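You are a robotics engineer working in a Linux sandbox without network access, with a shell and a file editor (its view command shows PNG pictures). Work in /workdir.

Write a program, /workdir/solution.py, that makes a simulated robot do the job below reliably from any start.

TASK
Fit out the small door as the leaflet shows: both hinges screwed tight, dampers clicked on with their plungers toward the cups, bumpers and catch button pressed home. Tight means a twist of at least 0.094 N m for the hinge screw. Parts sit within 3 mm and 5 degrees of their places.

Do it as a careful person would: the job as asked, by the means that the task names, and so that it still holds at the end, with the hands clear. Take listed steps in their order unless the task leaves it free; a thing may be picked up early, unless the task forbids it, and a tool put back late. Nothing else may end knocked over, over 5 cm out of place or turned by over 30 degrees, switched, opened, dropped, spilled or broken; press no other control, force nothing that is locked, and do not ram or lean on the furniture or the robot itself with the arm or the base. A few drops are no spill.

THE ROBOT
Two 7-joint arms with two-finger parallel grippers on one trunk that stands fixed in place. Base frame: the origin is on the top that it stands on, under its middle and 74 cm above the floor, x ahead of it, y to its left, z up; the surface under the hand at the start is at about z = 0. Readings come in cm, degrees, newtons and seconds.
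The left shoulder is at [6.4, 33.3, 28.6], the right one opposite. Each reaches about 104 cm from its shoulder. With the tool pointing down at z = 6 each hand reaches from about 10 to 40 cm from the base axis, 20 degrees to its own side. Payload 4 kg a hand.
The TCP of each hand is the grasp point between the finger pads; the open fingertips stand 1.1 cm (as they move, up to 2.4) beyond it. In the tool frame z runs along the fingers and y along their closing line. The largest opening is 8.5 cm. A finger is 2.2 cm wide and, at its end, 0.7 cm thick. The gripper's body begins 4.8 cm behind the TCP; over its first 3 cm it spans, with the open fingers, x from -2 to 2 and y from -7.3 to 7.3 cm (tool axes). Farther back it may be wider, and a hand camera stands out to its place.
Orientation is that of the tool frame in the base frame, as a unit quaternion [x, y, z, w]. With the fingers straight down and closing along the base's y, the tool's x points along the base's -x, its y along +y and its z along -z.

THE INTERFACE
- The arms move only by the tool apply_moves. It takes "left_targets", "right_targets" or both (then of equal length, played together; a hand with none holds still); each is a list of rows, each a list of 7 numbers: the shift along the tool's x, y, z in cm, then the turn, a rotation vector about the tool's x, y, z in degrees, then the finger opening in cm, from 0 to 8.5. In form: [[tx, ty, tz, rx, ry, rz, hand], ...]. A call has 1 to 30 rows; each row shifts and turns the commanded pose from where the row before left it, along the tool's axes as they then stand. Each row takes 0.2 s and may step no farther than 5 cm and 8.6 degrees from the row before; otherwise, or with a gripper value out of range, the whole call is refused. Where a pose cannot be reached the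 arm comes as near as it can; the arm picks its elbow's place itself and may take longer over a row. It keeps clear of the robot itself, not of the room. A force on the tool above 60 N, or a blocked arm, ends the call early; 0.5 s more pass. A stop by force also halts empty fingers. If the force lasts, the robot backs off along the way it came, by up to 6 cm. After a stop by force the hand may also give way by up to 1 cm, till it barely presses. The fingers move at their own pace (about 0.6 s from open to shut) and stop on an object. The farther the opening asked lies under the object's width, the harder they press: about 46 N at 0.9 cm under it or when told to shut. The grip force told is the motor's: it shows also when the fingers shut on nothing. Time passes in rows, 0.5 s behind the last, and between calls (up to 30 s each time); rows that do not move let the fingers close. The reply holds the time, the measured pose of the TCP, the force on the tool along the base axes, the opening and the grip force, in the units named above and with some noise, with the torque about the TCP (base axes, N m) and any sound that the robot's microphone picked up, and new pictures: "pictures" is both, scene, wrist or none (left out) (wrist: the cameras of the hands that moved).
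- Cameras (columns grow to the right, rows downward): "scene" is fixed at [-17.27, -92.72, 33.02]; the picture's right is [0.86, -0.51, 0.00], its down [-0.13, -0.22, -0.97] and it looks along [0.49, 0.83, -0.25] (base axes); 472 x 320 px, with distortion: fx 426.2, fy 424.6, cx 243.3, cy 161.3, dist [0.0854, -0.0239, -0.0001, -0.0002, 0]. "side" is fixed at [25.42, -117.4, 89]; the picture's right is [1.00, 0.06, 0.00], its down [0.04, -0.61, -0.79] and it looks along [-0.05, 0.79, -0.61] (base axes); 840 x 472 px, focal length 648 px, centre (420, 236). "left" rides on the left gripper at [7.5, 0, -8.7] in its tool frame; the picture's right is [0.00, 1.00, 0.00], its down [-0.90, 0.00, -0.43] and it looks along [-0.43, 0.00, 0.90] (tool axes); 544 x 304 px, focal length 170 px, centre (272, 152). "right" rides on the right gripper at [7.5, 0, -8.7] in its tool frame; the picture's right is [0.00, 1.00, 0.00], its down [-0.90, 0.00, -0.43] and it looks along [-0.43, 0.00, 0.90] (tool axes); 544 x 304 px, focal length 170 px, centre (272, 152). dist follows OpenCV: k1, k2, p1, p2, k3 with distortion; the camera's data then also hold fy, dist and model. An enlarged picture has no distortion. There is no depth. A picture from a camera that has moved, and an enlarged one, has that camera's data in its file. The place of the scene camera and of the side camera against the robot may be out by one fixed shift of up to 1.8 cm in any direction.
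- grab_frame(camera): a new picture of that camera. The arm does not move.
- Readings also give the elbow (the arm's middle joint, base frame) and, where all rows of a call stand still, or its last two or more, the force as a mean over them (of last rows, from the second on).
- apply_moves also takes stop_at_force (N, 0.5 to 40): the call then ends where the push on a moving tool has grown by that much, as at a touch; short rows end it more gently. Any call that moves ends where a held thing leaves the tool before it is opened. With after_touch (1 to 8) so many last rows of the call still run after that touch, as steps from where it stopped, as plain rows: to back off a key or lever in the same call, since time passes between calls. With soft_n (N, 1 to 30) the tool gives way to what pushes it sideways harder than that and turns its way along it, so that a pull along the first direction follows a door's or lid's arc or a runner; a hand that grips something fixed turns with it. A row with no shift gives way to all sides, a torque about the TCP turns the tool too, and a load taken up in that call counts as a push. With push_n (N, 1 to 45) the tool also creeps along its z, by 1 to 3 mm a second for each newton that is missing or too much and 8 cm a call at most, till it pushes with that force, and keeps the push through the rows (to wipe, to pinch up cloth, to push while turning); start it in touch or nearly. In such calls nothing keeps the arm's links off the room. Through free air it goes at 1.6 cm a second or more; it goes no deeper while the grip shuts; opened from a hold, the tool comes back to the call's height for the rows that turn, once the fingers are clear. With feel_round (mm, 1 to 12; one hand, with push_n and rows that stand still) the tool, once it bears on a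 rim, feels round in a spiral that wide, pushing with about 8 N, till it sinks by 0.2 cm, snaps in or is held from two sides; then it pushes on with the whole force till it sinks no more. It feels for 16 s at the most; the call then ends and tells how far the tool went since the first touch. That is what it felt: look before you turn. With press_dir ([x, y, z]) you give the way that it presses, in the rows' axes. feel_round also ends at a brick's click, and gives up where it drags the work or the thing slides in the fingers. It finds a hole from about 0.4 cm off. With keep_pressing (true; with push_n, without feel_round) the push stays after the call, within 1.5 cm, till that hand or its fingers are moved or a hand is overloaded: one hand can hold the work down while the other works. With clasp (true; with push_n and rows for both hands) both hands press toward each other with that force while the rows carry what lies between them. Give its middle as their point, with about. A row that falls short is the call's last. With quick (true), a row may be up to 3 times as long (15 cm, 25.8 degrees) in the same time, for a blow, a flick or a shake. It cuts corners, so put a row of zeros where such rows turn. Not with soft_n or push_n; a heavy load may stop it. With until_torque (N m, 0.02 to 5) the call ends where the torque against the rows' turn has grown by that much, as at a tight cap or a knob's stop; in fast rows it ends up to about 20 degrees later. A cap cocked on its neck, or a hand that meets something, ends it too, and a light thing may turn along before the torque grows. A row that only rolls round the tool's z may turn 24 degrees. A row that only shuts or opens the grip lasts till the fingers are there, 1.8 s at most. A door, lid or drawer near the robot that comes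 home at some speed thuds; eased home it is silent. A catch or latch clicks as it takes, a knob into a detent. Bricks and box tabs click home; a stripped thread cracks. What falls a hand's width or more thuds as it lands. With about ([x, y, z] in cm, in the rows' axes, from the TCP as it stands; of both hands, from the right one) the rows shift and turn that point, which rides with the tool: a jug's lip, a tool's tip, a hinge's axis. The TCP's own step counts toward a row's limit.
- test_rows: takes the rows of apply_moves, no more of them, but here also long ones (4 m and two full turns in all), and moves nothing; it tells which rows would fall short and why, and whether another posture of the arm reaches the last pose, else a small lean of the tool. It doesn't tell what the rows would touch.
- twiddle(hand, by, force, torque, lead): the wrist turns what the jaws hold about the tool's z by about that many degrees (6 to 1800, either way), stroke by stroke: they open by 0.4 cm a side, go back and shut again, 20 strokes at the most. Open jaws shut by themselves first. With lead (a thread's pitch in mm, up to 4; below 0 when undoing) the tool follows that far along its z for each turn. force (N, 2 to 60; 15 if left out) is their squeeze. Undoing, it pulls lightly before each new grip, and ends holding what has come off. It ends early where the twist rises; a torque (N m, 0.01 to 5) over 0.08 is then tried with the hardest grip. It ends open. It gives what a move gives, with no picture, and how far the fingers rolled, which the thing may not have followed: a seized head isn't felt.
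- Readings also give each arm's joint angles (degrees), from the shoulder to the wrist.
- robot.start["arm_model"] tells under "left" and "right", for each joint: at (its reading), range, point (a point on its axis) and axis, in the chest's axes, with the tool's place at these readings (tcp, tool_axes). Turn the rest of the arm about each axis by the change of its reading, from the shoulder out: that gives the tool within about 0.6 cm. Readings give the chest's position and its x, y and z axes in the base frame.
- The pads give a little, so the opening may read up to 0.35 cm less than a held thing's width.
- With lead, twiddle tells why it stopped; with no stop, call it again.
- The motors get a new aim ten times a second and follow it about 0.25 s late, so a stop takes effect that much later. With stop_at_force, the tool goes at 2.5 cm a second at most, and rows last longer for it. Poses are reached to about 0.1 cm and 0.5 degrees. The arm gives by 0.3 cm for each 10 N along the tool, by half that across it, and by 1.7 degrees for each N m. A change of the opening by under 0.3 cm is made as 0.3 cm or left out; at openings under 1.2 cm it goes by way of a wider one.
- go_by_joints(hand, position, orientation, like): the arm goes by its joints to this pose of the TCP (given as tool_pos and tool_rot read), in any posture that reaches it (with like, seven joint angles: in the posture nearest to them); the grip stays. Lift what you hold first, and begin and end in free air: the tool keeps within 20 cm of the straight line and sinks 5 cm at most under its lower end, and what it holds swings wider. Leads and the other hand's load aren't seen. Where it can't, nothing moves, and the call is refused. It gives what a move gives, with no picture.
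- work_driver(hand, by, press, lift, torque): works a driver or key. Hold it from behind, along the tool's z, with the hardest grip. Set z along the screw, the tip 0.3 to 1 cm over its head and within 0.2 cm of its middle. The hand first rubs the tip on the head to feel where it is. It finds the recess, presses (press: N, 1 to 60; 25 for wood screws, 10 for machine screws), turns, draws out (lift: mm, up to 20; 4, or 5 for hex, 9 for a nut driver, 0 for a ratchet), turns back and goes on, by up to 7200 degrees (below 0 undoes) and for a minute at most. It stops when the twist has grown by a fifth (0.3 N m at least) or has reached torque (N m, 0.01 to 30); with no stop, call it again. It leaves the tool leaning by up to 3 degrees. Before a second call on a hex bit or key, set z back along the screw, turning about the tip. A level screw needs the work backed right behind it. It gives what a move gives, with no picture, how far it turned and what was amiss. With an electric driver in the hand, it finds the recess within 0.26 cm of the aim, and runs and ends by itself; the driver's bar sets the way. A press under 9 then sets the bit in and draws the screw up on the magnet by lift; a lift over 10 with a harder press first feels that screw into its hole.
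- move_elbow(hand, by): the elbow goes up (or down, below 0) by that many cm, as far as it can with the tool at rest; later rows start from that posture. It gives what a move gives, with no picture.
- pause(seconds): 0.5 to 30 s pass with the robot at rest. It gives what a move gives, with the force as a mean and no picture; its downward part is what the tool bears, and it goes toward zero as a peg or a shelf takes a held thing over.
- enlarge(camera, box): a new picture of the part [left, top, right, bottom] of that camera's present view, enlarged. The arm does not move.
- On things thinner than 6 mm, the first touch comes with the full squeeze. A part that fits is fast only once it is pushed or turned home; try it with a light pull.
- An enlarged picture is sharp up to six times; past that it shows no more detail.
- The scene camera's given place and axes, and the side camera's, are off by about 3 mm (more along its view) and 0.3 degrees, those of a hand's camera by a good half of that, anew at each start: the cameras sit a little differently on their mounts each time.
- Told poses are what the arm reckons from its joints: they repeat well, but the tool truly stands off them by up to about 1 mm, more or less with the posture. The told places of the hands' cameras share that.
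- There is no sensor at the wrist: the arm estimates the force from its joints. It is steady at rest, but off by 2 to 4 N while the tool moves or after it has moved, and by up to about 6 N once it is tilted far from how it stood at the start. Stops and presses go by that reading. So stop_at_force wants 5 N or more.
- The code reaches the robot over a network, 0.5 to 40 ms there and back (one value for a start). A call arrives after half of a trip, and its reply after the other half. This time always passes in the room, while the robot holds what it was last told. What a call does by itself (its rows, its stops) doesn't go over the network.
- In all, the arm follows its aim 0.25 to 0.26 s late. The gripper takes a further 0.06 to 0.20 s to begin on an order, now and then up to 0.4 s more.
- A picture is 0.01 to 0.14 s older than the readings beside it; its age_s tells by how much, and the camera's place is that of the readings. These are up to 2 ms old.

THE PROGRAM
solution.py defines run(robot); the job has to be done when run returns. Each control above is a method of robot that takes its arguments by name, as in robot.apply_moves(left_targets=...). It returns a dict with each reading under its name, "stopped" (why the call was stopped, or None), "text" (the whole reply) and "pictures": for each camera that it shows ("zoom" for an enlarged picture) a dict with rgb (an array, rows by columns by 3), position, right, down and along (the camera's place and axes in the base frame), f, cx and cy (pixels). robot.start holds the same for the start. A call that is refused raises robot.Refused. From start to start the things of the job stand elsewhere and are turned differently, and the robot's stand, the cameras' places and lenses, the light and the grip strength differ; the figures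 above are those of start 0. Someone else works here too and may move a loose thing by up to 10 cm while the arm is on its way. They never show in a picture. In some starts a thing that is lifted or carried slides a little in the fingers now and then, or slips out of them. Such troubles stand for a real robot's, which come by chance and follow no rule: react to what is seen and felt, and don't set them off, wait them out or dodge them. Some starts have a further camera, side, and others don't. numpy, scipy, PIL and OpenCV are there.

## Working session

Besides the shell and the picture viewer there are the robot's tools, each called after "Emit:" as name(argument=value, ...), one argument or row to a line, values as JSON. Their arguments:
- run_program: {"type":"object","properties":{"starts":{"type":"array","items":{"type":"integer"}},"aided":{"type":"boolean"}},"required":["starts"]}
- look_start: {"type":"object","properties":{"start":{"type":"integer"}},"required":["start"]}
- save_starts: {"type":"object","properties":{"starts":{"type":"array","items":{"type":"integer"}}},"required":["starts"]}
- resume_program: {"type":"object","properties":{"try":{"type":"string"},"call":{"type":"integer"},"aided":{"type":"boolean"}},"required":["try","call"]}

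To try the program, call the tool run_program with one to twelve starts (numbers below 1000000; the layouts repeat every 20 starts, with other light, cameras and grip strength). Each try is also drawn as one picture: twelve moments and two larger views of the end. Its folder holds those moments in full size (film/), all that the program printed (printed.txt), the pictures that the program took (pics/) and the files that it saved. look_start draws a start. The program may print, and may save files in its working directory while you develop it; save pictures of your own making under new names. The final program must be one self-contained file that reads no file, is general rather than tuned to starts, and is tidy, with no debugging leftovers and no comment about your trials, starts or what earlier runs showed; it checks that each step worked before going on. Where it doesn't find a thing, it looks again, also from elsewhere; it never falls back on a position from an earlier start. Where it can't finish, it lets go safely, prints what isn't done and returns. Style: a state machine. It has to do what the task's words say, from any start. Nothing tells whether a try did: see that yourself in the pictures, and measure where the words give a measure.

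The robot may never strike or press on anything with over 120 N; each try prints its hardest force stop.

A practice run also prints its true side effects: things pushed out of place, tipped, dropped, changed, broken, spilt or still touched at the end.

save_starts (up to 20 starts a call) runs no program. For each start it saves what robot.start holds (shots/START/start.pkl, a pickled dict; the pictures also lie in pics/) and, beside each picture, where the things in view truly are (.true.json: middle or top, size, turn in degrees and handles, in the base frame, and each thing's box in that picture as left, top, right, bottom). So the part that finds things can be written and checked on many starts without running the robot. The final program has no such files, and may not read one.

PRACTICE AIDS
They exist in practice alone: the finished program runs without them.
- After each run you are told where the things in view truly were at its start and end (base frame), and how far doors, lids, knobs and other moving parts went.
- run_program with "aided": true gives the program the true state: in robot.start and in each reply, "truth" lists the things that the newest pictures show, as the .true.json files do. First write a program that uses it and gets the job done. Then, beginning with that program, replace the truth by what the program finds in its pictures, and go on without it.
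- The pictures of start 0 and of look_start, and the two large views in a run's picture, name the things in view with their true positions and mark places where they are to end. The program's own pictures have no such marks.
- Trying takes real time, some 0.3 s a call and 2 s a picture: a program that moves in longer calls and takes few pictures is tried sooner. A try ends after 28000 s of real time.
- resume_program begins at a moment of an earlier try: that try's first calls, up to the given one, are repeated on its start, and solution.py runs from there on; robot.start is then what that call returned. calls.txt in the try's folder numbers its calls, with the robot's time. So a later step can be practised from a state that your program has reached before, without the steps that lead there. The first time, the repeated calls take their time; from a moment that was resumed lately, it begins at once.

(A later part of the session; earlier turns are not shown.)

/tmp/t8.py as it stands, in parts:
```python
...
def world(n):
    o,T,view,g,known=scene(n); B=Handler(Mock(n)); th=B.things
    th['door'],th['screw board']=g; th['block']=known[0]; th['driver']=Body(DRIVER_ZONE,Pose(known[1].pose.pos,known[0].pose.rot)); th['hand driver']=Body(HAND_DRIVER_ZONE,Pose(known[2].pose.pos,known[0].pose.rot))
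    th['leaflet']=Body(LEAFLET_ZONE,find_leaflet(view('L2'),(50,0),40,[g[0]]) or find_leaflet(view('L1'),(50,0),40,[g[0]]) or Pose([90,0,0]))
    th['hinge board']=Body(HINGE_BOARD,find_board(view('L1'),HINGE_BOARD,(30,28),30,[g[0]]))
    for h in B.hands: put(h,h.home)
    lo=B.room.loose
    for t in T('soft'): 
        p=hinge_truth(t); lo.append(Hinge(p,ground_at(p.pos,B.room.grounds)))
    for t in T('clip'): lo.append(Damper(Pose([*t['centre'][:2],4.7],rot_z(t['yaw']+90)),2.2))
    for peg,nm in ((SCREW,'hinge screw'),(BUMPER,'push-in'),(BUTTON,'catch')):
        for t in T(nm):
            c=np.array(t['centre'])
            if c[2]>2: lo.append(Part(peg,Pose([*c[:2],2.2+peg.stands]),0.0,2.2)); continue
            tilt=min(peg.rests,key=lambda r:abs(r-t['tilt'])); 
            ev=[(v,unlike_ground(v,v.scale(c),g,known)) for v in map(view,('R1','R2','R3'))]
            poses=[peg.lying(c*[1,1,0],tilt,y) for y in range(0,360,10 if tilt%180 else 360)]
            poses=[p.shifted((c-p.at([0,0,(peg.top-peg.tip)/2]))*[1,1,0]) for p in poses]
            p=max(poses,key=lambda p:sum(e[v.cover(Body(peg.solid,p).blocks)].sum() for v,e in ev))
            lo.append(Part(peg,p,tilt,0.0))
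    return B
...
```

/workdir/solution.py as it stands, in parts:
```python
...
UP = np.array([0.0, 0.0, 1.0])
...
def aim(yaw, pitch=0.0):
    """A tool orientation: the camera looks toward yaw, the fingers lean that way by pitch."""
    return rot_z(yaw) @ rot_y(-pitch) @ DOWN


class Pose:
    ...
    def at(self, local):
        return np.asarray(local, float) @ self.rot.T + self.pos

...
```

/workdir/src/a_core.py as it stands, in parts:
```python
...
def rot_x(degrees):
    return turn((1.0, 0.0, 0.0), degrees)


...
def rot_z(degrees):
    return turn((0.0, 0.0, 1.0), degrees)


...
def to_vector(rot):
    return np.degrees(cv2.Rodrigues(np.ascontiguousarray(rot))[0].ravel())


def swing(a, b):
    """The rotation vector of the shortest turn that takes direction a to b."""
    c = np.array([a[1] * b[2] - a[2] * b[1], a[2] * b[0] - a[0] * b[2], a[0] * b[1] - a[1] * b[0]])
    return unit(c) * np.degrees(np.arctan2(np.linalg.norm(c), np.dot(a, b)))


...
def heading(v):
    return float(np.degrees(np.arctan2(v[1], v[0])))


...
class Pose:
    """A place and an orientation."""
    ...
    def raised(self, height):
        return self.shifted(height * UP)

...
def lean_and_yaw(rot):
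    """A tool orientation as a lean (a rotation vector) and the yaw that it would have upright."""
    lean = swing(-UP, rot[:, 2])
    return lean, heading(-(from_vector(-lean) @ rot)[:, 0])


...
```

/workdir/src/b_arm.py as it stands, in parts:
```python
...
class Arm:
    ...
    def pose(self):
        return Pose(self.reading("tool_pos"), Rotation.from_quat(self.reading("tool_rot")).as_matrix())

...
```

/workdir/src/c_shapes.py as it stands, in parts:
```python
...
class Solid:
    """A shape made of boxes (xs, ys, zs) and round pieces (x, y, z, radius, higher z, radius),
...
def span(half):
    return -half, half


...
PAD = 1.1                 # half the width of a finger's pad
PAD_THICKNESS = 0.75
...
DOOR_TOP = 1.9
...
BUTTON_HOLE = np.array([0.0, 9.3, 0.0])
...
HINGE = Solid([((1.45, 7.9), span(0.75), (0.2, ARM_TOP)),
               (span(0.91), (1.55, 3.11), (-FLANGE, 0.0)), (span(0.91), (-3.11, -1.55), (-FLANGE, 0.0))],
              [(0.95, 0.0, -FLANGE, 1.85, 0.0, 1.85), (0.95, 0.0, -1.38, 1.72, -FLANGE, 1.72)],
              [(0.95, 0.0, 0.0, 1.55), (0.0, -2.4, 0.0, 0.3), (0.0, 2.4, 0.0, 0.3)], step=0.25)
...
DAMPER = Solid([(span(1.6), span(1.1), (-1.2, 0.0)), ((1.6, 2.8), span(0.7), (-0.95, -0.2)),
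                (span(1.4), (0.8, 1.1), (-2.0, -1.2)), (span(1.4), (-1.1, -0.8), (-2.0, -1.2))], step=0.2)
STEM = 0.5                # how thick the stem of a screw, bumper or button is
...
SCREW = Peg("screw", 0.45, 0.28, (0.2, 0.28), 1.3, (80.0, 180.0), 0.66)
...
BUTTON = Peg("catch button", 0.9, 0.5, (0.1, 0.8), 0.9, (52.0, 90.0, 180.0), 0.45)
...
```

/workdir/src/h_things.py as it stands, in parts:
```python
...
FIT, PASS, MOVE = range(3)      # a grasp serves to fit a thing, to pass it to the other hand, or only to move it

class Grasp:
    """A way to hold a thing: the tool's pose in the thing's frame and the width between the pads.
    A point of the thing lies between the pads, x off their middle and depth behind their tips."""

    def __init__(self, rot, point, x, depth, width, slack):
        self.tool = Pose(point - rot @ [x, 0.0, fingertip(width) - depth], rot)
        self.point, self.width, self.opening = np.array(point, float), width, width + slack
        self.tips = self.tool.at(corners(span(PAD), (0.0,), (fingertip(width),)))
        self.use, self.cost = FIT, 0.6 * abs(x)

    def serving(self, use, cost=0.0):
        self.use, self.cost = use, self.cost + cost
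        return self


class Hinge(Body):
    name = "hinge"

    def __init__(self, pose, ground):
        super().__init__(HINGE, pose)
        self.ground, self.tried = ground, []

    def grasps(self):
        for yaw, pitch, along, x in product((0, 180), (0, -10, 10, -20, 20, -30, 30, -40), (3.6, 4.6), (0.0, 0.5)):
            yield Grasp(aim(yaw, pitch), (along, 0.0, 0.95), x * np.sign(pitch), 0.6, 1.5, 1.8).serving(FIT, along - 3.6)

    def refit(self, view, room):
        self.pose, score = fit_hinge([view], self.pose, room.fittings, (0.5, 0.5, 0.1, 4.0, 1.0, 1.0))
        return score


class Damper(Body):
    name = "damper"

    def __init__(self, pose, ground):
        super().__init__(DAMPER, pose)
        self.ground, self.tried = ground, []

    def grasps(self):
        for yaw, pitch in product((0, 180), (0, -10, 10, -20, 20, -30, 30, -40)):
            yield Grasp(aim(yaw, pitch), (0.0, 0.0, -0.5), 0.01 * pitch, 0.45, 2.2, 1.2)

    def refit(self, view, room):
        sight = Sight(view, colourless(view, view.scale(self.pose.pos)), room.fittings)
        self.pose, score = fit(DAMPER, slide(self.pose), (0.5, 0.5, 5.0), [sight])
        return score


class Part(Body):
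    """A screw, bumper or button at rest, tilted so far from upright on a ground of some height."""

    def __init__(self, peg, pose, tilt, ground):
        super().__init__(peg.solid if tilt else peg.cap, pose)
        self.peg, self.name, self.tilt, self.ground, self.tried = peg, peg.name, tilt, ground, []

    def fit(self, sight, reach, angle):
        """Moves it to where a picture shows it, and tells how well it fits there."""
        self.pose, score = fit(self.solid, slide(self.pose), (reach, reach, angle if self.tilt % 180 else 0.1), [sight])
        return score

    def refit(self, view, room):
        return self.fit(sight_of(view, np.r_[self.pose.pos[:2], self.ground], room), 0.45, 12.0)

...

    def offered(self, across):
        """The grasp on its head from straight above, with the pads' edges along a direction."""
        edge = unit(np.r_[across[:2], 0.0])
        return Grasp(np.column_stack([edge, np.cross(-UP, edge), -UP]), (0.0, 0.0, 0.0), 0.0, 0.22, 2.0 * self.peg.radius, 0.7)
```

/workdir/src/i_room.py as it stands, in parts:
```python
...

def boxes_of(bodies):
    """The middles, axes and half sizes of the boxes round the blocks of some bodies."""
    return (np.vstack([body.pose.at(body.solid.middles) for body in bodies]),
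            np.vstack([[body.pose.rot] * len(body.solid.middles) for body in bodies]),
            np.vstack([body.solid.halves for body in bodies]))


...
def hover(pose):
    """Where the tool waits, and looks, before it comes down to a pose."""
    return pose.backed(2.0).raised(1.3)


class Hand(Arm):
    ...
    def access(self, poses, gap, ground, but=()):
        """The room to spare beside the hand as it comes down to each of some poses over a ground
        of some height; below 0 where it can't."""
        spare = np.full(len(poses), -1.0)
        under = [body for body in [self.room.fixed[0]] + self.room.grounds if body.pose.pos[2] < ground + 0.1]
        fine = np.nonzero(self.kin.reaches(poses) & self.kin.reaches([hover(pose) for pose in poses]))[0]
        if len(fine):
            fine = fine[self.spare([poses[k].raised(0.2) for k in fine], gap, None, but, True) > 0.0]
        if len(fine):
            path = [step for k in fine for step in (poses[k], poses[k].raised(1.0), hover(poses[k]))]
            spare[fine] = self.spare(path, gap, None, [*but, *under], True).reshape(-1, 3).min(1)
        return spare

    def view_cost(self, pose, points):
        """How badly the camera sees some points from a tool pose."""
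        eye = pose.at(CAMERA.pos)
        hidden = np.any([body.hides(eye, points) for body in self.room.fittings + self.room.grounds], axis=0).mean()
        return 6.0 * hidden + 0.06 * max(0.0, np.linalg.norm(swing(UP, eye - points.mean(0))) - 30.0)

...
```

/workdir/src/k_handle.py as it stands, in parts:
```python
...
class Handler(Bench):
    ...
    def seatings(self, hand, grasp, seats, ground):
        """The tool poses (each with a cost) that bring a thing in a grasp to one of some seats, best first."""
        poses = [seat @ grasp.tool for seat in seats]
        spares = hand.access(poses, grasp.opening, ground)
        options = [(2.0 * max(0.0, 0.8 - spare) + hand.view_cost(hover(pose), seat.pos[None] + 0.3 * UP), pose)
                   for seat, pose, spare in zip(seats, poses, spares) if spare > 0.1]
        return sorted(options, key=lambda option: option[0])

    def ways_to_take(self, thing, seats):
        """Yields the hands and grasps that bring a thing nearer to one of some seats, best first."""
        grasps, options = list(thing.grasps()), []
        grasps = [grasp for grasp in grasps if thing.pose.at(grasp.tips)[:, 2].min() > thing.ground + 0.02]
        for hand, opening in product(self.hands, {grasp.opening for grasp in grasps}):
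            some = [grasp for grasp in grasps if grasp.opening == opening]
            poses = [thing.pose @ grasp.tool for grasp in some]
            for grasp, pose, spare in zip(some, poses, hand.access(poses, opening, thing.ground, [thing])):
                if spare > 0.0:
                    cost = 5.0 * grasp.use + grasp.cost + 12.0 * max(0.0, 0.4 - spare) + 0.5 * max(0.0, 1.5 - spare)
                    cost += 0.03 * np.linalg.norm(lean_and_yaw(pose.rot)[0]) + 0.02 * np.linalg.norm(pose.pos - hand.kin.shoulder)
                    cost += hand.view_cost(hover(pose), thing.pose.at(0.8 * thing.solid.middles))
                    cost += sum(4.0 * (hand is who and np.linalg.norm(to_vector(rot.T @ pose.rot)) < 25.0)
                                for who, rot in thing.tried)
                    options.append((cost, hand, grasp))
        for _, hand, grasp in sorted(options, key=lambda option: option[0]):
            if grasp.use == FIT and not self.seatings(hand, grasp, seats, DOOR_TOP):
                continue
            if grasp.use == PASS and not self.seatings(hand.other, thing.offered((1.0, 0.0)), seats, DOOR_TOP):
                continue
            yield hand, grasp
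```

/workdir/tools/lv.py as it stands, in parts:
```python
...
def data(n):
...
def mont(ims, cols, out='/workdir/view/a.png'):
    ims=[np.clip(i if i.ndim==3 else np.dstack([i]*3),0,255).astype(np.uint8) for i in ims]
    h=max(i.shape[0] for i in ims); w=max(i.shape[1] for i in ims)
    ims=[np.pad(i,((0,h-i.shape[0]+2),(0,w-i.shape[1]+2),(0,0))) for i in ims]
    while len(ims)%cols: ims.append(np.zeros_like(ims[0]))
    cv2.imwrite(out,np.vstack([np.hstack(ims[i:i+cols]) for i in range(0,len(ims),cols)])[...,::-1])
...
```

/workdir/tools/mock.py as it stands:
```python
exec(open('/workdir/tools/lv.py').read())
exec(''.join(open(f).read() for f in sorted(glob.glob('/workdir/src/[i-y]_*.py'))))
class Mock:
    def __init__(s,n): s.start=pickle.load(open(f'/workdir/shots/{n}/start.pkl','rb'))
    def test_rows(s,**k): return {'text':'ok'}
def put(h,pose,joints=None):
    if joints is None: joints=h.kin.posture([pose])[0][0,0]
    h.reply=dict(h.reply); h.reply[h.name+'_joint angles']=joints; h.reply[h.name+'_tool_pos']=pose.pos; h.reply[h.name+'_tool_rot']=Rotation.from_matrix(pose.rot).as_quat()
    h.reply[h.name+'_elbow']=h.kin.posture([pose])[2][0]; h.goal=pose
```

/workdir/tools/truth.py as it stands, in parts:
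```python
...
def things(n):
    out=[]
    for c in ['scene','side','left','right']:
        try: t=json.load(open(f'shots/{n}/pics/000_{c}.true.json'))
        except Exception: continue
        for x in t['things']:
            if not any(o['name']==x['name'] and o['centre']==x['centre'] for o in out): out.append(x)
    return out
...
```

```bash
cd /workdir; sed -i "s/find_board(view('L1'),HINGE_BOARD,(30,28),30,\[g\[0\]\]))/find_board(view('L1'),HINGE_BOARD,(30,28),30,[g[0]]) or find_board(view('L2'),HINGE_BOARD,(30,28),30,[g[0]]))/; s/find_leaflet(view('L2'),(50,0),40,\[g\[0\]\]) or/find_leaflet(view('R4'),(50,0),40,[g[0]]) or/" /tmp/t8.py; python3 -c "
exec(open('tools/lv.py').read())
o,T,view=data(2)
for n in 'L1 L2 R1 R2 R3 R4 h0 h1'.split(): print(n, view(n).tool.pos)"; ls runs/016_start25 | tr '\n' ' '; (python3 /tmp/t8.py 0 1 2 3 4 5 6 7 8 9 > /tmp/o1 2>&1 & python3 /tmp/t8.py 10 11 12 13 14 15 16 17 18 19 > /tmp/o2 2>&1; wait); cat /tmp/o1 /tmp/o2
```

```text
L1 [32.05 -2.01 35.97]
L2 [29.09 27.99 30.02]
R1 [ 26.86 -21.98  30.02]
R2 [ 26.88 -43.96  30.04]
R3 [ 21.9  -40.05  30.04]
R4 [ 34.41 -30.01  29.79]
h0 [42.01 35.53 14.07]
h1 [42.31 27.03 14.04]
L1.pkl L1.png L2.pkl L2.png R1.pkl R1.png R2.pkl R2.png R3.pkl R3.png R4.pkl R4.png cL0.pkl cL0.png cL1.pkl cL1.png cL2.pkl cL2.png cL3.pkl cL3.png cR0.pkl cR0.png cR1.pkl cR1.png cR2.pkl cR2.png cR3.pkl cR3.png calls.txt film film.png h0.pkl h0.png h1.pkl h1.png out.pkl pics printed.txt solution.py 0 hi:LF3/2.0,LF3/2.0 hi:LF3/2.0,LF3/2.0 da:RF0/2.0,RF0/2.0 da:LF0/2.0,LF0/2.0 sc0:RF20/2.0 sc80:RM10/2.0 sc80:LM10/0.4 sc80:RM40/1.2 bu90:RMl0/0.5 bu90:NONE ca0:RF0/1.7 1s
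1 hi:LF28/0.4,LF28/0.4 hi:LF3/2.0,LF3/2.0 da:LF10/2.0,LF10/2.0 da:LF10/2.0,LF10/2.0 sc80:RMl30/0.6 sc80:LM30/0.5 sc80:RM30/0.7 sc80:LM10/0.2 bu90:NONE bu90:LMl10/0.4 ca52:NONE 1s
2 hi:LF3/2.0,LF3/2.0 hi:LF3/2.0,LF3/2.0 da:LF0/2.0,LF0/2.0 da:LF0/2.0,LF0/2.0 sc80:LM10/1.0 sc80:RM20/1.4 sc80:LM10/0.6 sc80:LMl10/0.4 bu90:LMl0/0.3 bu0:RF10/1.5 ca0:RF10/1.8 1s
3 hi:LF3/2.0,LF3/2.0 hi:LF3/2.0,LF3/2.0 da:LF10/2.0,LF10/2.0 da:LF10/2.0,LF10/2.0 sc80:LM10/0.7 sc80:LP0/0.1 sc80:LM10/0.6 sc80:LMl10/0.3 bu90:RMl0/0.5 bu0:RF10/2.0 ca0:RF10/1.8 1s
4 hi:LF7/2.0,LF17/2.0 hi:LF7/2.0,LF17/2.0 da:RF0/0.6,RF0/0.6 da:RF0/2.0,RF0/2.0 sc80:LM10/1.2 sc80:LP0/0.3 sc80:LMl30/0.5 sc80:LMl10/0.7 bu90:NONE bu90:LM10/0.5 ca180:NONE 1s
5 hi:LF3/0.2,LF3/0.2 hi:LF3/2.0,LF3/2.0 da:LF10/2.0,LF10/2.0 da:RF0/2.0,RF0/2.0 sc80:LM10/1.2 sc80:LMl10/0.9 sc80:RM30/1.1 sc80:LP0/0.7 bu90:RM0/0.1 bu90:LMl0/0.4 ca180:RP10/1.0 1s
6 hi:LF3/2.0,LF3/2.0 hi:LF3/2.0,LF3/2.0 da:RF10/2.0,RF0/2.0 da:LF10/2.0,LF10/2.0 sc80:NONE sc80:LM10/0.6 sc80:NONE sc80:LM30/1.8 bu0:RF0/2.0 bu90:NONE ca180:RP0/1.0 1s
7 hi:LF3/2.0,LF3/2.0 hi:LF3/2.0,LF3/2.0 da:LF10/2.0,LF10/2.0 da:LF10/2.0,LF10/2.0 sc80:LM10/0.8 sc80:RM50/0.3 sc80:LMl20/0.5 sc80:LM10/1.2 bu90:NONE bu90:NONE ca0:RF10/1.6 1s
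8 hi:LF17/2.0,LF3/2.0 hi:LF7/2.0,LF3/2.0 da:RF0/2.0,LF10/2.0 da:LF0/2.0,LF0/2.0 sc80:RM40/0.4 sc80:NONE sc80:LM10/0.8 sc80:LM10/0.3 bu90:NONE bu90:NONE ca0:RF10/1.6 1s
9 hi:LF3/2.0,LF3/2.0 hi:LF3/2.0,LF3/2.0 da:LF10/2.0,LF10/2.0 da:LF0/2.0,LF0/2.0 sc80:LM10/0.2 sc80:RM20/2.0 sc80:LM10/0.5 sc80:RM30/2.0 bu90:LMl0/0.0 bu0:RF10/1.3 ca52:NONE 1s
10 hi:LF7/2.0,LF7/2.0 hi:LF3/0.2,LF7/0.2 da:LF20/2.0,LF20/2.0 da:RF10/2.0,RF10/2.0 sc80:LM20/0.8 sc80:LM10/0.2 sc80:LM20/1.1 sc80:LMl10/1.2 bu90:NONE bu0:LF0/1.6 ca180:LP0/1.6 1s
11 hi:LF7/2.0,LF7/2.0 hi:LF3/2.0,LF3/2.0 da:RF0/2.0,RF0/2.0 da:RF0/2.0,RF0/2.0 sc0:LF0/1.7 sc80:RM40/1.1 sc80:RM40/1.6 sc80:NONE bu90:LM20/0.0 bu90:NONE ca180:NONE 1s
12 hi:LF1/0.2,LF1/0.2 hi:LF3/2.0,LF3/2.0 da:LF10/2.0,LF10/2.0 da:RF0/2.0,RF0/2.0 sc80:LM10/1.2 sc80:LM10/0.4 sc0:RF20/2.0 sc80:LM30/0.5 bu0:RF0/2.0 bu67:NONE ca0:RF10/2.0 2s
13 hi:LF7/2.0,LF7/2.0 hi:LF7/2.0,LF7/2.0 da:RF0/1.2,RF0/1.2 da:RF0/2.0,RF0/2.0 sc0:LF0/1.8 sc0:RF20/1.9 sc80:LM10/0.5 sc80:LM20/0.7 bu0:RF10/1.6 bu0:LF0/1.7 ca52:LF10/0.4 2s
14 hi:LF3/2.0,LF3/2.0 hi:LF3/2.0,LF3/2.0 da:LF10/2.0,LF10/2.0 da:LF0/2.0,LF0/2.0 sc80:RM30/0.9 sc80:RM10/2.0 sc80:LM10/0.5 sc80:LM10/0.8 bu90:LMl0/0.2 bu180:NONE ca52:NONE 1s
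15 hi:LF7/2.0,LF7/2.0 hi:LF7/2.0,LF7/2.0 da:LF20/2.0,NONE da:RF0/2.0,RF0/2.0 sc80:LM30/0.5 sc80:LM20/0.5 sc80:LM10/1.0 sc0:LF20/2.0 bu90:LMl0/0.7 bu0:LF10/1.6 ca180:NONE 1s
16 hi:LF3/2.0,LF3/2.0 hi:LF3/2.0,LF3/2.0 da:LF0/2.0,LF0/2.0 da:LF0/2.0,LF0/2.0 sc80:NONE sc80:LM0/0.1 sc80:RM30/0.5 sc80:RM50/0.5 bu0:RF0/2.0 bu0:RF10/2.0 ca180:LP0/0.7 2s
17 hi:LF3/2.0,LF3/2.0 hi:LF3/2.0,LF3/2.0 da:LF10/2.0,LF10/2.0 da:RF0/2.0,LF10/2.0 sc80:LMl30/0.5 sc0:RF20/1.8 sc80:RM10/1.9 sc0:RF20/1.3 bu0:RF10/2.0 bu90:NONE ca0:RF0/2.0 1s
18 hi:LF1/0.2,LF1/0.2 hi:LF3/2.0,LF3/2.0 da:RF0/2.0,RF0/2.0 da:LF0/2.0,LF0/2.0 sc80:RM30/1.3 sc80:LMl20/0.6 sc80:LMl10/0.8 sc80:RM20/0.5 bu0:RF10/0.7 bu90:NONE ca180:RP0/1.8 1s
19 hi:LF1/0.2,LF1/0.2 hi:LF3/2.0,LF3/2.0 da:RF0/2.0,RF0/2.0 da:LF0/2.0,LF0/2.0 sc80:RM30/1.0 sc80:LM10/0.7 sc80:NONE sc80:RM10/0.9 bu0:LF0/2.0 bu90:RMl0/0.4 ca180:NONE 1s
```

```bash
cd /workdir; cat > /tmp/t9.py <<'E'
__name__='x'; exec(open('/tmp/t8.py').read())
def topview(B,n,marks=()):
    S=9; im=np.full((48*S,42*S,3),235,np.uint8); px=lambda p:np.int32(np.c_[(p[:,0]-2)*S,(-8-p[:,1])*S]*16)
    for name,b in [('col',x) for x in B.room.fixed[1:]]+sorted(B.things.items(),key=lambda e:e[1].pose.pos[2]):
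        col={'door':(255,255,255),'screw board':(190,160,120),'block':(220,170,90),'driver':(40,160,60),'hand driver':(240,120,20)}.get(name,(150,150,150))
        for bl in b.blocks: cv2.fillConvexPoly(im,cv2.convexHull(px(bl)),col,cv2.LINE_AA,4)
    for b in B.room.loose:
        for bl in b.blocks: cv2.fillConvexPoly(im,cv2.convexHull(px(bl)),(255,0,0) if b in marks else (0,0,90),cv2.LINE_AA,4)
    cv2.putText(im,str(n),(4,20),0,0.7,(0,0,0),2); return im
ims=[]
for n in map(int,sys.argv[1:]):
    B=world(n); door=B.things['door'].pose; bad=[]
    for th in B.room.loose:
        if isinstance(th,Part) and next(B.ways_to_take(th,[Pose(door.at(BUTTON_HOLE)+UP*1.2,rot_z(y)) for y in range(0,360,30)]),None) is None: bad.append(th)
    ims.append(topview(B,n,bad))
mont(ims,5)
E
python3 /tmp/t9.py 0 1 4 6 7 8 9 10 11 12 14 15 16 17 19
```

```text
(no output)
```

View /workdir/view/a.png

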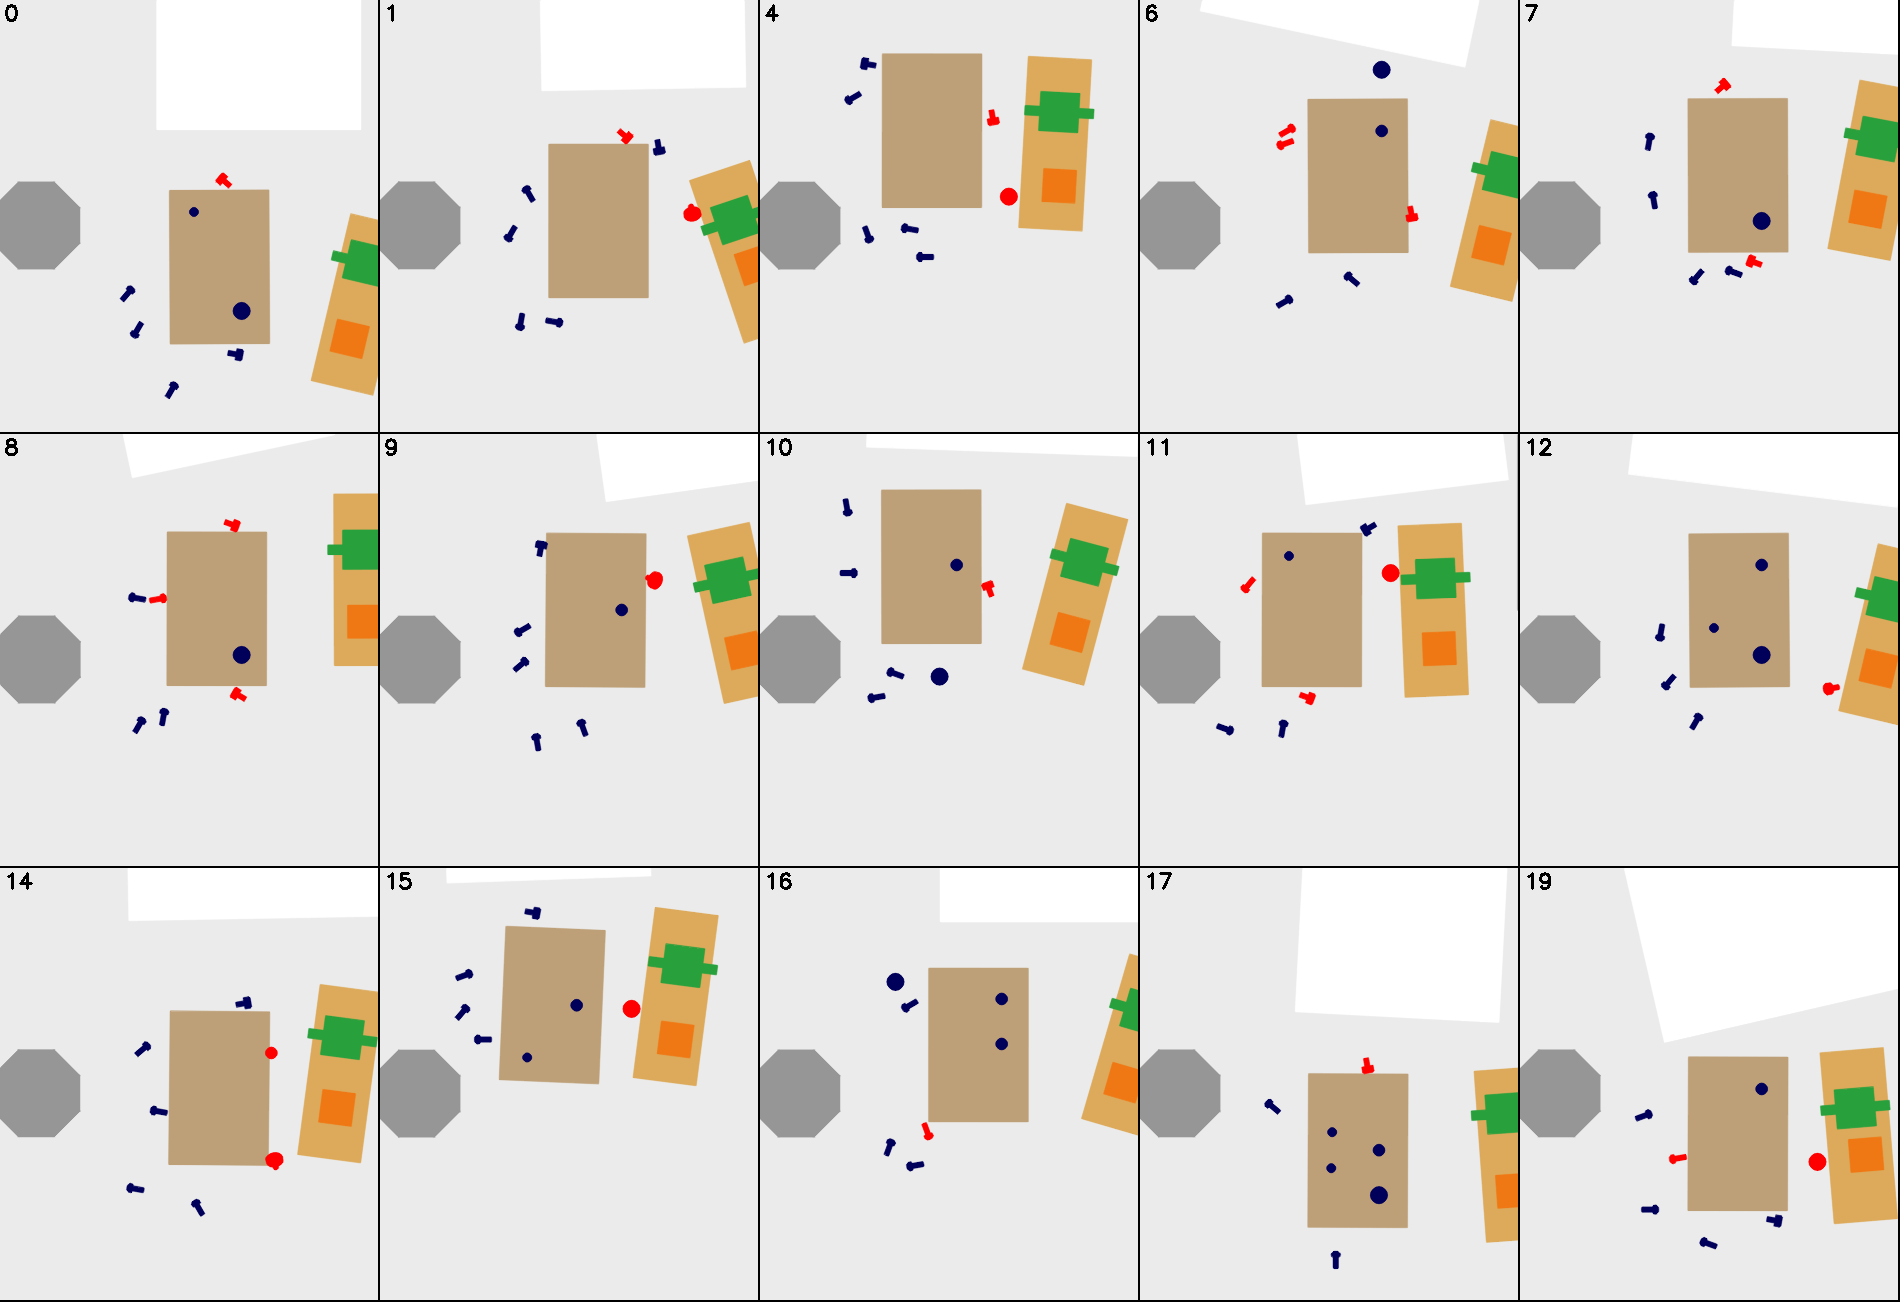

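```bash
cd /workdir; python3 - <<'E'
s=open('src/h_things.py').read()
a=s.index("    def grasps(self):\n        peg, inward"); b=s.index("    def offered(")
s=s[:a]+'''    def grasps(self):
        """The grasps across its head or its stem."""
        peg, inward, lies = self.peg, self.pose.rot.T, self.tilt % 180
        along = heading(self.pose.rot[:, 2]) if lies else self.pose.yaw
        for yaw, pitch, x in product(range(0, 360, 180 if lies else 20), PITCHES, OFFSETS):
            rot = inward @ aim(along + yaw, pitch)
            head = Grasp(rot, (0.0, 0.0, 0.0), x, 0.36 if lies and peg is BUTTON else 0.25, 2.0 * peg.radius, 0.9)
            upright = rot[2, 2] < -0.7 and head.tips[:, 2].min() + peg.tip > 0.7
            yield head.serving(FIT if upright else MOVE, 2.0 * upright * (1.0 + rot[2, 2]))
            stem = Grasp(rot, (0.0, 0.0, 0.28 - peg.tip), x, 0.28, STEM, 1.0)
            if self.tilt == 180.0 and stem.tips[:, 2].max() < -peg.head / 2 - 0.22:
                yield stem.serving(PASS)
        if 60.0 < self.tilt < 100.0:
            point = np.array([0.0, 0.0, 0.3 - peg.tip])
            depth = min(0.4, self.pose.at(point)[2] - self.ground - 0.03)
            for yaw, side in ((0.0, 1.0), (180.0, -1.0)):
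                x = side * (PAD - (0.42 if peg is SCREW else 0.3 if self.tilt > 80.0 else 0.15))
                yield Grasp(inward @ aim(along + yaw), point, x, depth, STEM, 1.0).serving(PASS, -0.5 * side)

    def awkward_grasps(self):
        """Grasps from any side, on whatever comes between the pads, for a part in a tight corner."""
        points = self.pose.at(self.solid.points)
        middle = self.pose.pos if self.tilt % 180 == 0 else points.mean(0)
        for yaw, pitch, roll in product(range(0, 360, 15), PITCHES + (-5, 5, -15, 15), (0, -8, 8)):
            rot = aim(yaw, pitch) @ rot_x(roll)
            local = (points - middle) @ rot
            reach = np.ptp(local[:, 1]) / 2 + 0.4 + PAD_THICKNESS
            for x in OFFSETS + (-1.15, 1.15):
                lowest = middle[2] - x * rot[2, 0] - PAD * abs(rot[2, 0]) - reach * abs(rot[2, 1])
                depth = (self.ground + 0.06 - lowest) / rot[2, 2]
                inside = np.minimum(PAD - np.abs(local[:, 0] + x), depth - local[:, 2])
                held, near = local[inside > 0.17], local[inside > -0.1]
                if len(held) > 8 and np.ptp(held[:, 1]) > max(0.45, np.ptp(near[:, 1]) - 0.2):
                    ends = [held[side * held[:, 1] > (side * held[:, 1]).max() - 0.05].mean(0) for side in (-1, 1)]
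                    skew = np.linalg.norm(swing(ends[1] - ends[0], (0.0, 1.0, 0.0)))
                    point, width = middle + rot[:, 1] * (ends[0][1] + ends[1][1]) / 2, np.ptp(held[:, 1])
                    grasp = Grasp(self.pose.rot.T @ rot, self.pose.local(point), x, depth, width, 0.7 + -width % 0.25)
                    yield grasp.serving(MOVE, 2.0 + 0.1 * abs(roll) + 0.1 * skew)

'''+s[b:]
s=s.replace('''

class Grasp:''','''
PITCHES = (0, -10, 10, -20, 20, -30, 30, -40, 40, -50, 50)
OFFSETS = (0.0, -0.45, 0.45, -0.85, 0.85)


class Grasp:''').replace("width, width + slack","width, round(width + slack, 2)")
s=s.replace('''class Hinge(Body):
    name = "hinge"

    def __init__(self, pose, ground):
        super().__init__(HINGE, pose)
        self.ground, self.tried = ground, []
''','''class Loose(Body):
    """A thing to be fitted that rests on a ground of some height."""

    def __init__(self, name, solid, pose, ground):
        super().__init__(solid, pose)
        self.name, self.ground, self.tried = name, ground, []

    def awkward_grasps(self):
        return ()


class Hinge(Loose):
    def __init__(self, pose, ground):
        super().__init__("hinge", HINGE, pose, ground)
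''').replace('''class Damper(Body):
    name = "damper"

    def __init__(self, pose, ground):
        super().__init__(DAMPER, pose)
        self.ground, self.tried = ground, []
''','''class Damper(Loose):
    def __init__(self, pose, ground):
        super().__init__("damper", DAMPER, pose, ground)
''').replace('''class Part(Body):
    """A screw, bumper or button at rest, tilted so far from upright on a ground of some height."""''','''class Part(Loose):
    """A screw, bumper or button, tilted so far from upright."""''').replace('''        super().__init__(peg.solid if tilt else peg.cap, pose)
        self.peg, self.name, self.tilt, self.ground, self.tried = peg, peg.name, tilt, ground, []
''','''        super().__init__(peg.name, peg.solid if tilt else peg.cap, pose, ground)
        self.peg, self.tilt = peg, tilt
''').replace("for yaw, pitch in product((0, 180), (0, -10, 10, -20, 20, -30, 30, -40)):","for yaw, pitch in product((0, 180), PITCHES[:9]):").replace("(0, -10, 10, -20, 20, -30, 30, -40), (3.6","PITCHES[:9], (3.6")
open('src/h_things.py','w').write(s)
s=open('src/i_room.py').read()
a=s.index("WRIST = "); b=s.index("\n\ndef boxes_of")
s=s[:a]+'''WRIST = Solid([(span(a * radius), span(b * radius), zs) for radius, zs in ((4.1, (-10.5, -7.0)), (4.6, (-35.0, -10.5)))
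               for a, b in ((1.0, 0.41), (0.41, 1.0), (0.74, 0.74))]
              + [((3.8, 10.4), span(2.2), (-12.5, -8.1)), ((4.6, 7.5), span(4.6), (-21.0, -14.0))], step=100.0)
'''+s[b:]
s=s.replace("fine = fine[self.spare([poses[k].raised(0.2) for k in fine], gap, None, but, True) > 0.0]","fine = fine[self.spare([poses[k].raised(0.2) for k in fine], gap, None, but, True) > TOUCHING]")
s=s.replace("of some height; below 0 where it can't.","of some height; -1 where it can't.")
s=s.replace('''

def boxes_of''','''TOUCHING = -0.12          # the room to spare where a pad just touches something


def boxes_of''',1)
open('src/i_room.py','w').write(s)
s=open('src/k_handle.py').read()
a=s.index("    def ways_to_take")
s=s[:a]+'''    def rated(self, thing, grasps):
        """The grasps that a hand can take (cost, hand, grasp), best first."""
        grasps = [grasp for grasp in grasps if thing.pose.at(grasp.tips)[:, 2].min() > thing.ground + 0.02]
        options, marks = [], thing.pose.at(0.8 * thing.solid.middles)
        for hand, opening in product(self.hands, {grasp.opening for grasp in grasps}):
            some = [grasp for grasp in grasps if grasp.opening == opening]
            poses = [thing.pose @ grasp.tool for grasp in some]
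            for grasp, pose, spare in zip(some, poses, hand.access(poses, opening, thing.ground, [thing])):
                if spare > TOUCHING:
                    cost = 5.0 * grasp.use + grasp.cost + 12.0 * max(0.0, 0.3 - spare) + 0.5 * max(0.0, 1.5 - spare)
                    cost += 0.03 * np.linalg.norm(lean_and_yaw(pose.rot)[0]) + 0.02 * np.linalg.norm(pose.pos - hand.kin.shoulder)
                    cost += hand.view_cost(hover(pose), marks)
                    cost += sum(4.0 * (hand is who and np.linalg.norm(to_vector(rot.T @ pose.rot)) < 25.0)
                                for who, rot in thing.tried)
                    options.append((cost, hand, grasp))
        return sorted(options, key=lambda option: option[0])

    def ways_to_take(self, thing, seats):
        """Yields the hands and grasps that bring a thing nearer to one of some seats, best first."""
        def useful(hand, grasp):
            if grasp.use == PASS:
                hand, grasp = hand.other, thing.offered((1.0, 0.0))
            return grasp.use == MOVE or self.seatings(hand, grasp, seats, DOOR_TOP)

        options = self.rated(thing, thing.grasps())
        yield from ((hand, grasp) for cost, hand, grasp in options if cost < 16.0 and useful(hand, grasp))
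        options = [option for option in options if option[0] >= 16.0] + self.rated(thing, thing.awkward_grasps())
        yield from ((hand, grasp) for _, hand, grasp in sorted(options, key=lambda option: option[0]) if useful(hand, grasp))
'''
open('src/k_handle.py','w').write(s)
E
sed -i "s/{'l' if gr.width.*else ''}/{'*%.0f'%gr.cost if gr.use==MOVE and gr.cost>=2 else ''}-/" /tmp/t8.py; (python3 /tmp/t8.py 0 1 2 3 4 5 6 7 8 9 > /tmp/o1 2>&1 & python3 /tmp/t8.py 10 11 12 13 14 15 16 17 18 19 > /tmp/o2 2>&1; wait); cat /tmp/o1 /tmp/o2 | sed 's/hi:LF[0-9-]*\/2.0,LF[0-9-]*\/2.0 //g; s/da:.F[0-9-]*\/2.0,.F[0-9-]*\/2.0 //g'
```

```text
0 sc0:RF-20/2.0 sc80:RM-10/2.0 sc80:LM-10/0.4 sc80:RM-40/1.2 bu90:RM*3-0/0.6 bu90:LM*3-15/0.4 ca0:RF-0/1.7 5s
1 hi:LF-8/0.3,LF-8/0.3 sc80:RM-20/0.2 sc80:LM-30/0.5 sc80:RM-30/0.7 sc80:LM-10/0.2 bu90:RM*3-15/0.3 bu90:RM*3-0/0.5 ca52:LM*6-21/0.5 8s
2 sc80:LM-10/1.0 sc80:RM-20/1.4 sc80:LM-10/0.6 sc80:LM*2-0/0.2 bu90:RM*3-0/0.3 bu0:RF-10/1.5 ca0:RF-10/1.8 5s
3 sc80:LM-10/0.7 sc80:LP-0/0.1 sc80:LM-10/1.0 sc80:LM*2-5/0.5 bu90:RM*3-0/0.6 bu0:RF-10/2.0 ca0:RF-10/1.8 5s
4 da:RF-0/0.6,RF-0/0.6 sc80:LM-10/1.2 sc80:LP-0/0.3 sc80:LM*3-20/0.6 sc80:LM*2-5/0.6 bu90:LM*4-13/0.3 bu90:LM-10/0.5 ca180:LM*3-5/0.4 6s
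5 hi:LF-3/0.2,LF-3/0.2 sc80:LM-10/1.2 sc80:LM*2-5/0.6 sc80:RM-30/1.1 sc80:LP-0/0.7 bu90:RM*3-0/0.4 bu90:LM*3-0/0.9 ca180:RP-10/1.0 6s
6 sc80:LM*4-13/0.1 sc80:LM-10/0.3 sc80:LM*3-5/0.7 sc80:LM-30/1.8 bu0:RF-0/2.0 bu90:RM*4-8/0.1 ca180:RP-0/1.0 6s
7 sc80:LM-10/0.8 sc80:RM-50/0.3 sc80:RM*4-17/0.8 sc80:LM-10/1.2 bu90:RM*4-17/0.2 bu90:RM*3-5/0.3 ca0:RF-10/1.7 6s
8 sc80:RM-40/0.4 sc80:LM*4-8/0.3 sc80:LM-10/1.5 sc80:LM-10/0.3 bu90:RM*3-0/0.4 bu90:RM*3-15/1.0 ca0:RF-10/1.6 6s
9 sc80:LM-10/0.2 sc80:RM-20/2.0 sc80:LM-10/0.5 sc80:RM-30/2.0 bu90:LM*3-0/0.6 bu0:RF-10/1.9 ca52:LM*3-10/0.4 5s
10 hi:LF-3/0.2,LF-7/0.2 sc80:LM-10/0.8 sc80:LM-10/0.2 sc80:LM-20/1.1 sc80:LM*2-10/1.2 bu90:LM*3-0/0.5 bu0:LF-0/1.6 ca180:LP-0/1.6 5s
11 sc0:LF-0/1.7 sc80:RM-40/1.1 sc80:RM-40/1.6 sc80:LM*3-10/1.0 bu90:LM-20/0.0 bu90:LM*2-5/0.4 ca180:LM*2-20/-0.1 7s
12 hi:LF-1/0.2,LF-1/0.2 sc80:LM-10/1.2 sc80:LM-10/0.4 sc0:RF-20/2.0 sc80:LM-10/0.6 bu0:RF-0/2.0 bu67:LM*3-15/0.7 ca0:RF-10/2.0 3s
13 da:RF-0/1.2,RF-0/1.2 sc0:RF-20/1.5 sc0:RF-20/1.9 sc80:LM-10/0.5 sc80:LM-20/0.8 bu0:RF-10/1.6 bu0:LF-0/1.7 ca52:LF-10/0.4 3s
14 sc80:RM-30/0.9 sc80:RM-10/2.0 sc80:LM-10/0.5 sc80:LM-10/0.8 bu90:RM*3-5/0.3 bu180:LM*3-10/-0.1 ca52:LM*5-21/-0.1 7s
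15 da:LF-20/2.0,NONE sc80:LM-30/0.5 sc80:LM-20/0.5 sc80:LM-10/1.0 sc0:LF-20/2.0 bu90:LM*3-0/1.3 bu0:LF-10/1.6 ca180:LM*3-10/0.3 5s
16 sc80:LM*3-5/0.5 sc80:LM-0/0.1 sc80:RM-30/0.5 sc80:RM-50/0.5 bu0:RF-0/2.0 bu0:RF-10/2.0 ca180:LP-0/0.7 3s
17 sc80:LM*2-10/0.7 sc0:RF-20/1.8 sc80:RM-10/1.9 sc0:RF-20/1.3 bu0:RF-10/2.0 bu90:LM*4-0/0.3 ca0:RF-0/2.0 5s
18 hi:LF-1/0.2,LF-1/0.2 sc80:RM-30/1.3 sc80:LM*2-10/1.2 sc80:LM*2-5/0.8 sc80:RM-20/0.5 bu0:RF-10/0.7 bu90:RM*4-9/0.1 ca180:RP-0/1.8 5s
19 hi:LF-1/0.2,LF-1/0.2 sc80:RM-30/1.0 sc80:LM-10/1.2 sc80:RM*3-21/0.5 sc80:RM-10/0.9 bu0:LF-0/2.0 bu90:RM*3-0/0.5 ca180:RM*3-5/-0.1 4s
```

```bash
cd /workdir; grep -l work_driver tools/e*.py; cat tools/e7.py; ls runs/01[0-4]_*/*.png | tr '\n' ' '
```

```text
tools/e7.py

def run(robot):
    L, R, EL, ER, dl, dr = setup17(robot)
    R.opening = R.gap; L.opening = L.gap
    rot = aim(-176)
    G = Pose([42.72,-35.66,20.3], rot)
    R.opening = 6.0
    go(R, R.goal.raised(14), Pose([34,-30,32],rot), G.raised(7))
    go(R, G); R.grip(0.0); say(R,'gripped')
    R.line(G.raised(9), stride=1.5); say(R,'lifted')
    tip = np.array([0,0,20.3-0.6])
    for k, s in enumerate(([23.0,-15.28,3.67],[22.68,-20.1,3.62])):
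        rot = aim(dr.yaw-90+90*k)
        Q = Pose(np.array(s)+[0,0,0.6]-rot@tip, rot)
        go(R, R.goal.raised(1), Q.raised(5), Q); R.rest(); say(R, 'over'); print(R.reading('wrist_torque'))
        keep(f'drv_over{k}', ER.look(s, 2.5))
        R.take(robot.work_driver(hand='right', by=3600, press=(20,10)[k], lift=4, torque=0.3)); say(R,'driven')
        print('   tip', R.pose.at(tip), 'lean', swing(-UP, R.pose.rot[:,2]), R.reading('wrist_torque'))
        keep(f'drv_done{k}', ER.look(s, 2.0))
        R.line(R.goal.backed(2)); tsay(robot,'hinge screw')
    go(R, R.goal.raised(8), G.raised(9), G.raised(7.0)); R.rest(); keep('drv_back', ER.look([42.8,-35.6,7], 3))
runs/010_start17/drv_hover.png runs/010_start17/drv_over0.png runs/010_start17/drv_side0.png runs/010_start17/film.png runs/011_start17/drv_back.png runs/011_start17/drv_done0.png runs/011_start17/drv_done1.png runs/011_start17/drv_hover.png runs/011_start17/drv_over0.png runs/011_start17/drv_over1.png runs/011_start17/drv_side0.png runs/011_start17/drv_side1.png runs/011_start17/film.png runs/012_start17/drv_back.png runs/012_start17/drv_done0.png runs/012_start17/drv_done1.png runs/012_start17/drv_over0.png runs/012_start17/drv_over1.png runs/012_start17/film.png runs/013_start17/catch_free.png runs/013_start17/catch_in.png runs/013_start17/catch_over.png runs/013_start17/d_free.png runs/013_start17/d_in.png runs/013_start17/d_over.png runs/013_start17/door.png runs/013_start17/film.png runs/013_start17/leaf.png runs/013_start17/leafz.png runs/013_start17/push_free.png runs/013_start17/push_in.png runs/013_start17/push_over.png runs/014_start17/catch_free.png runs/014_start17/catch_in.png runs/014_start17/catch_over.png runs/014_start17/film.png runs/014_start17/hand_l.png runs/014_start17/hand_r.png runs/014_start17/push_free.png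 runs/014_start17/push_in.png runs/014_start17/push_over.png 
```

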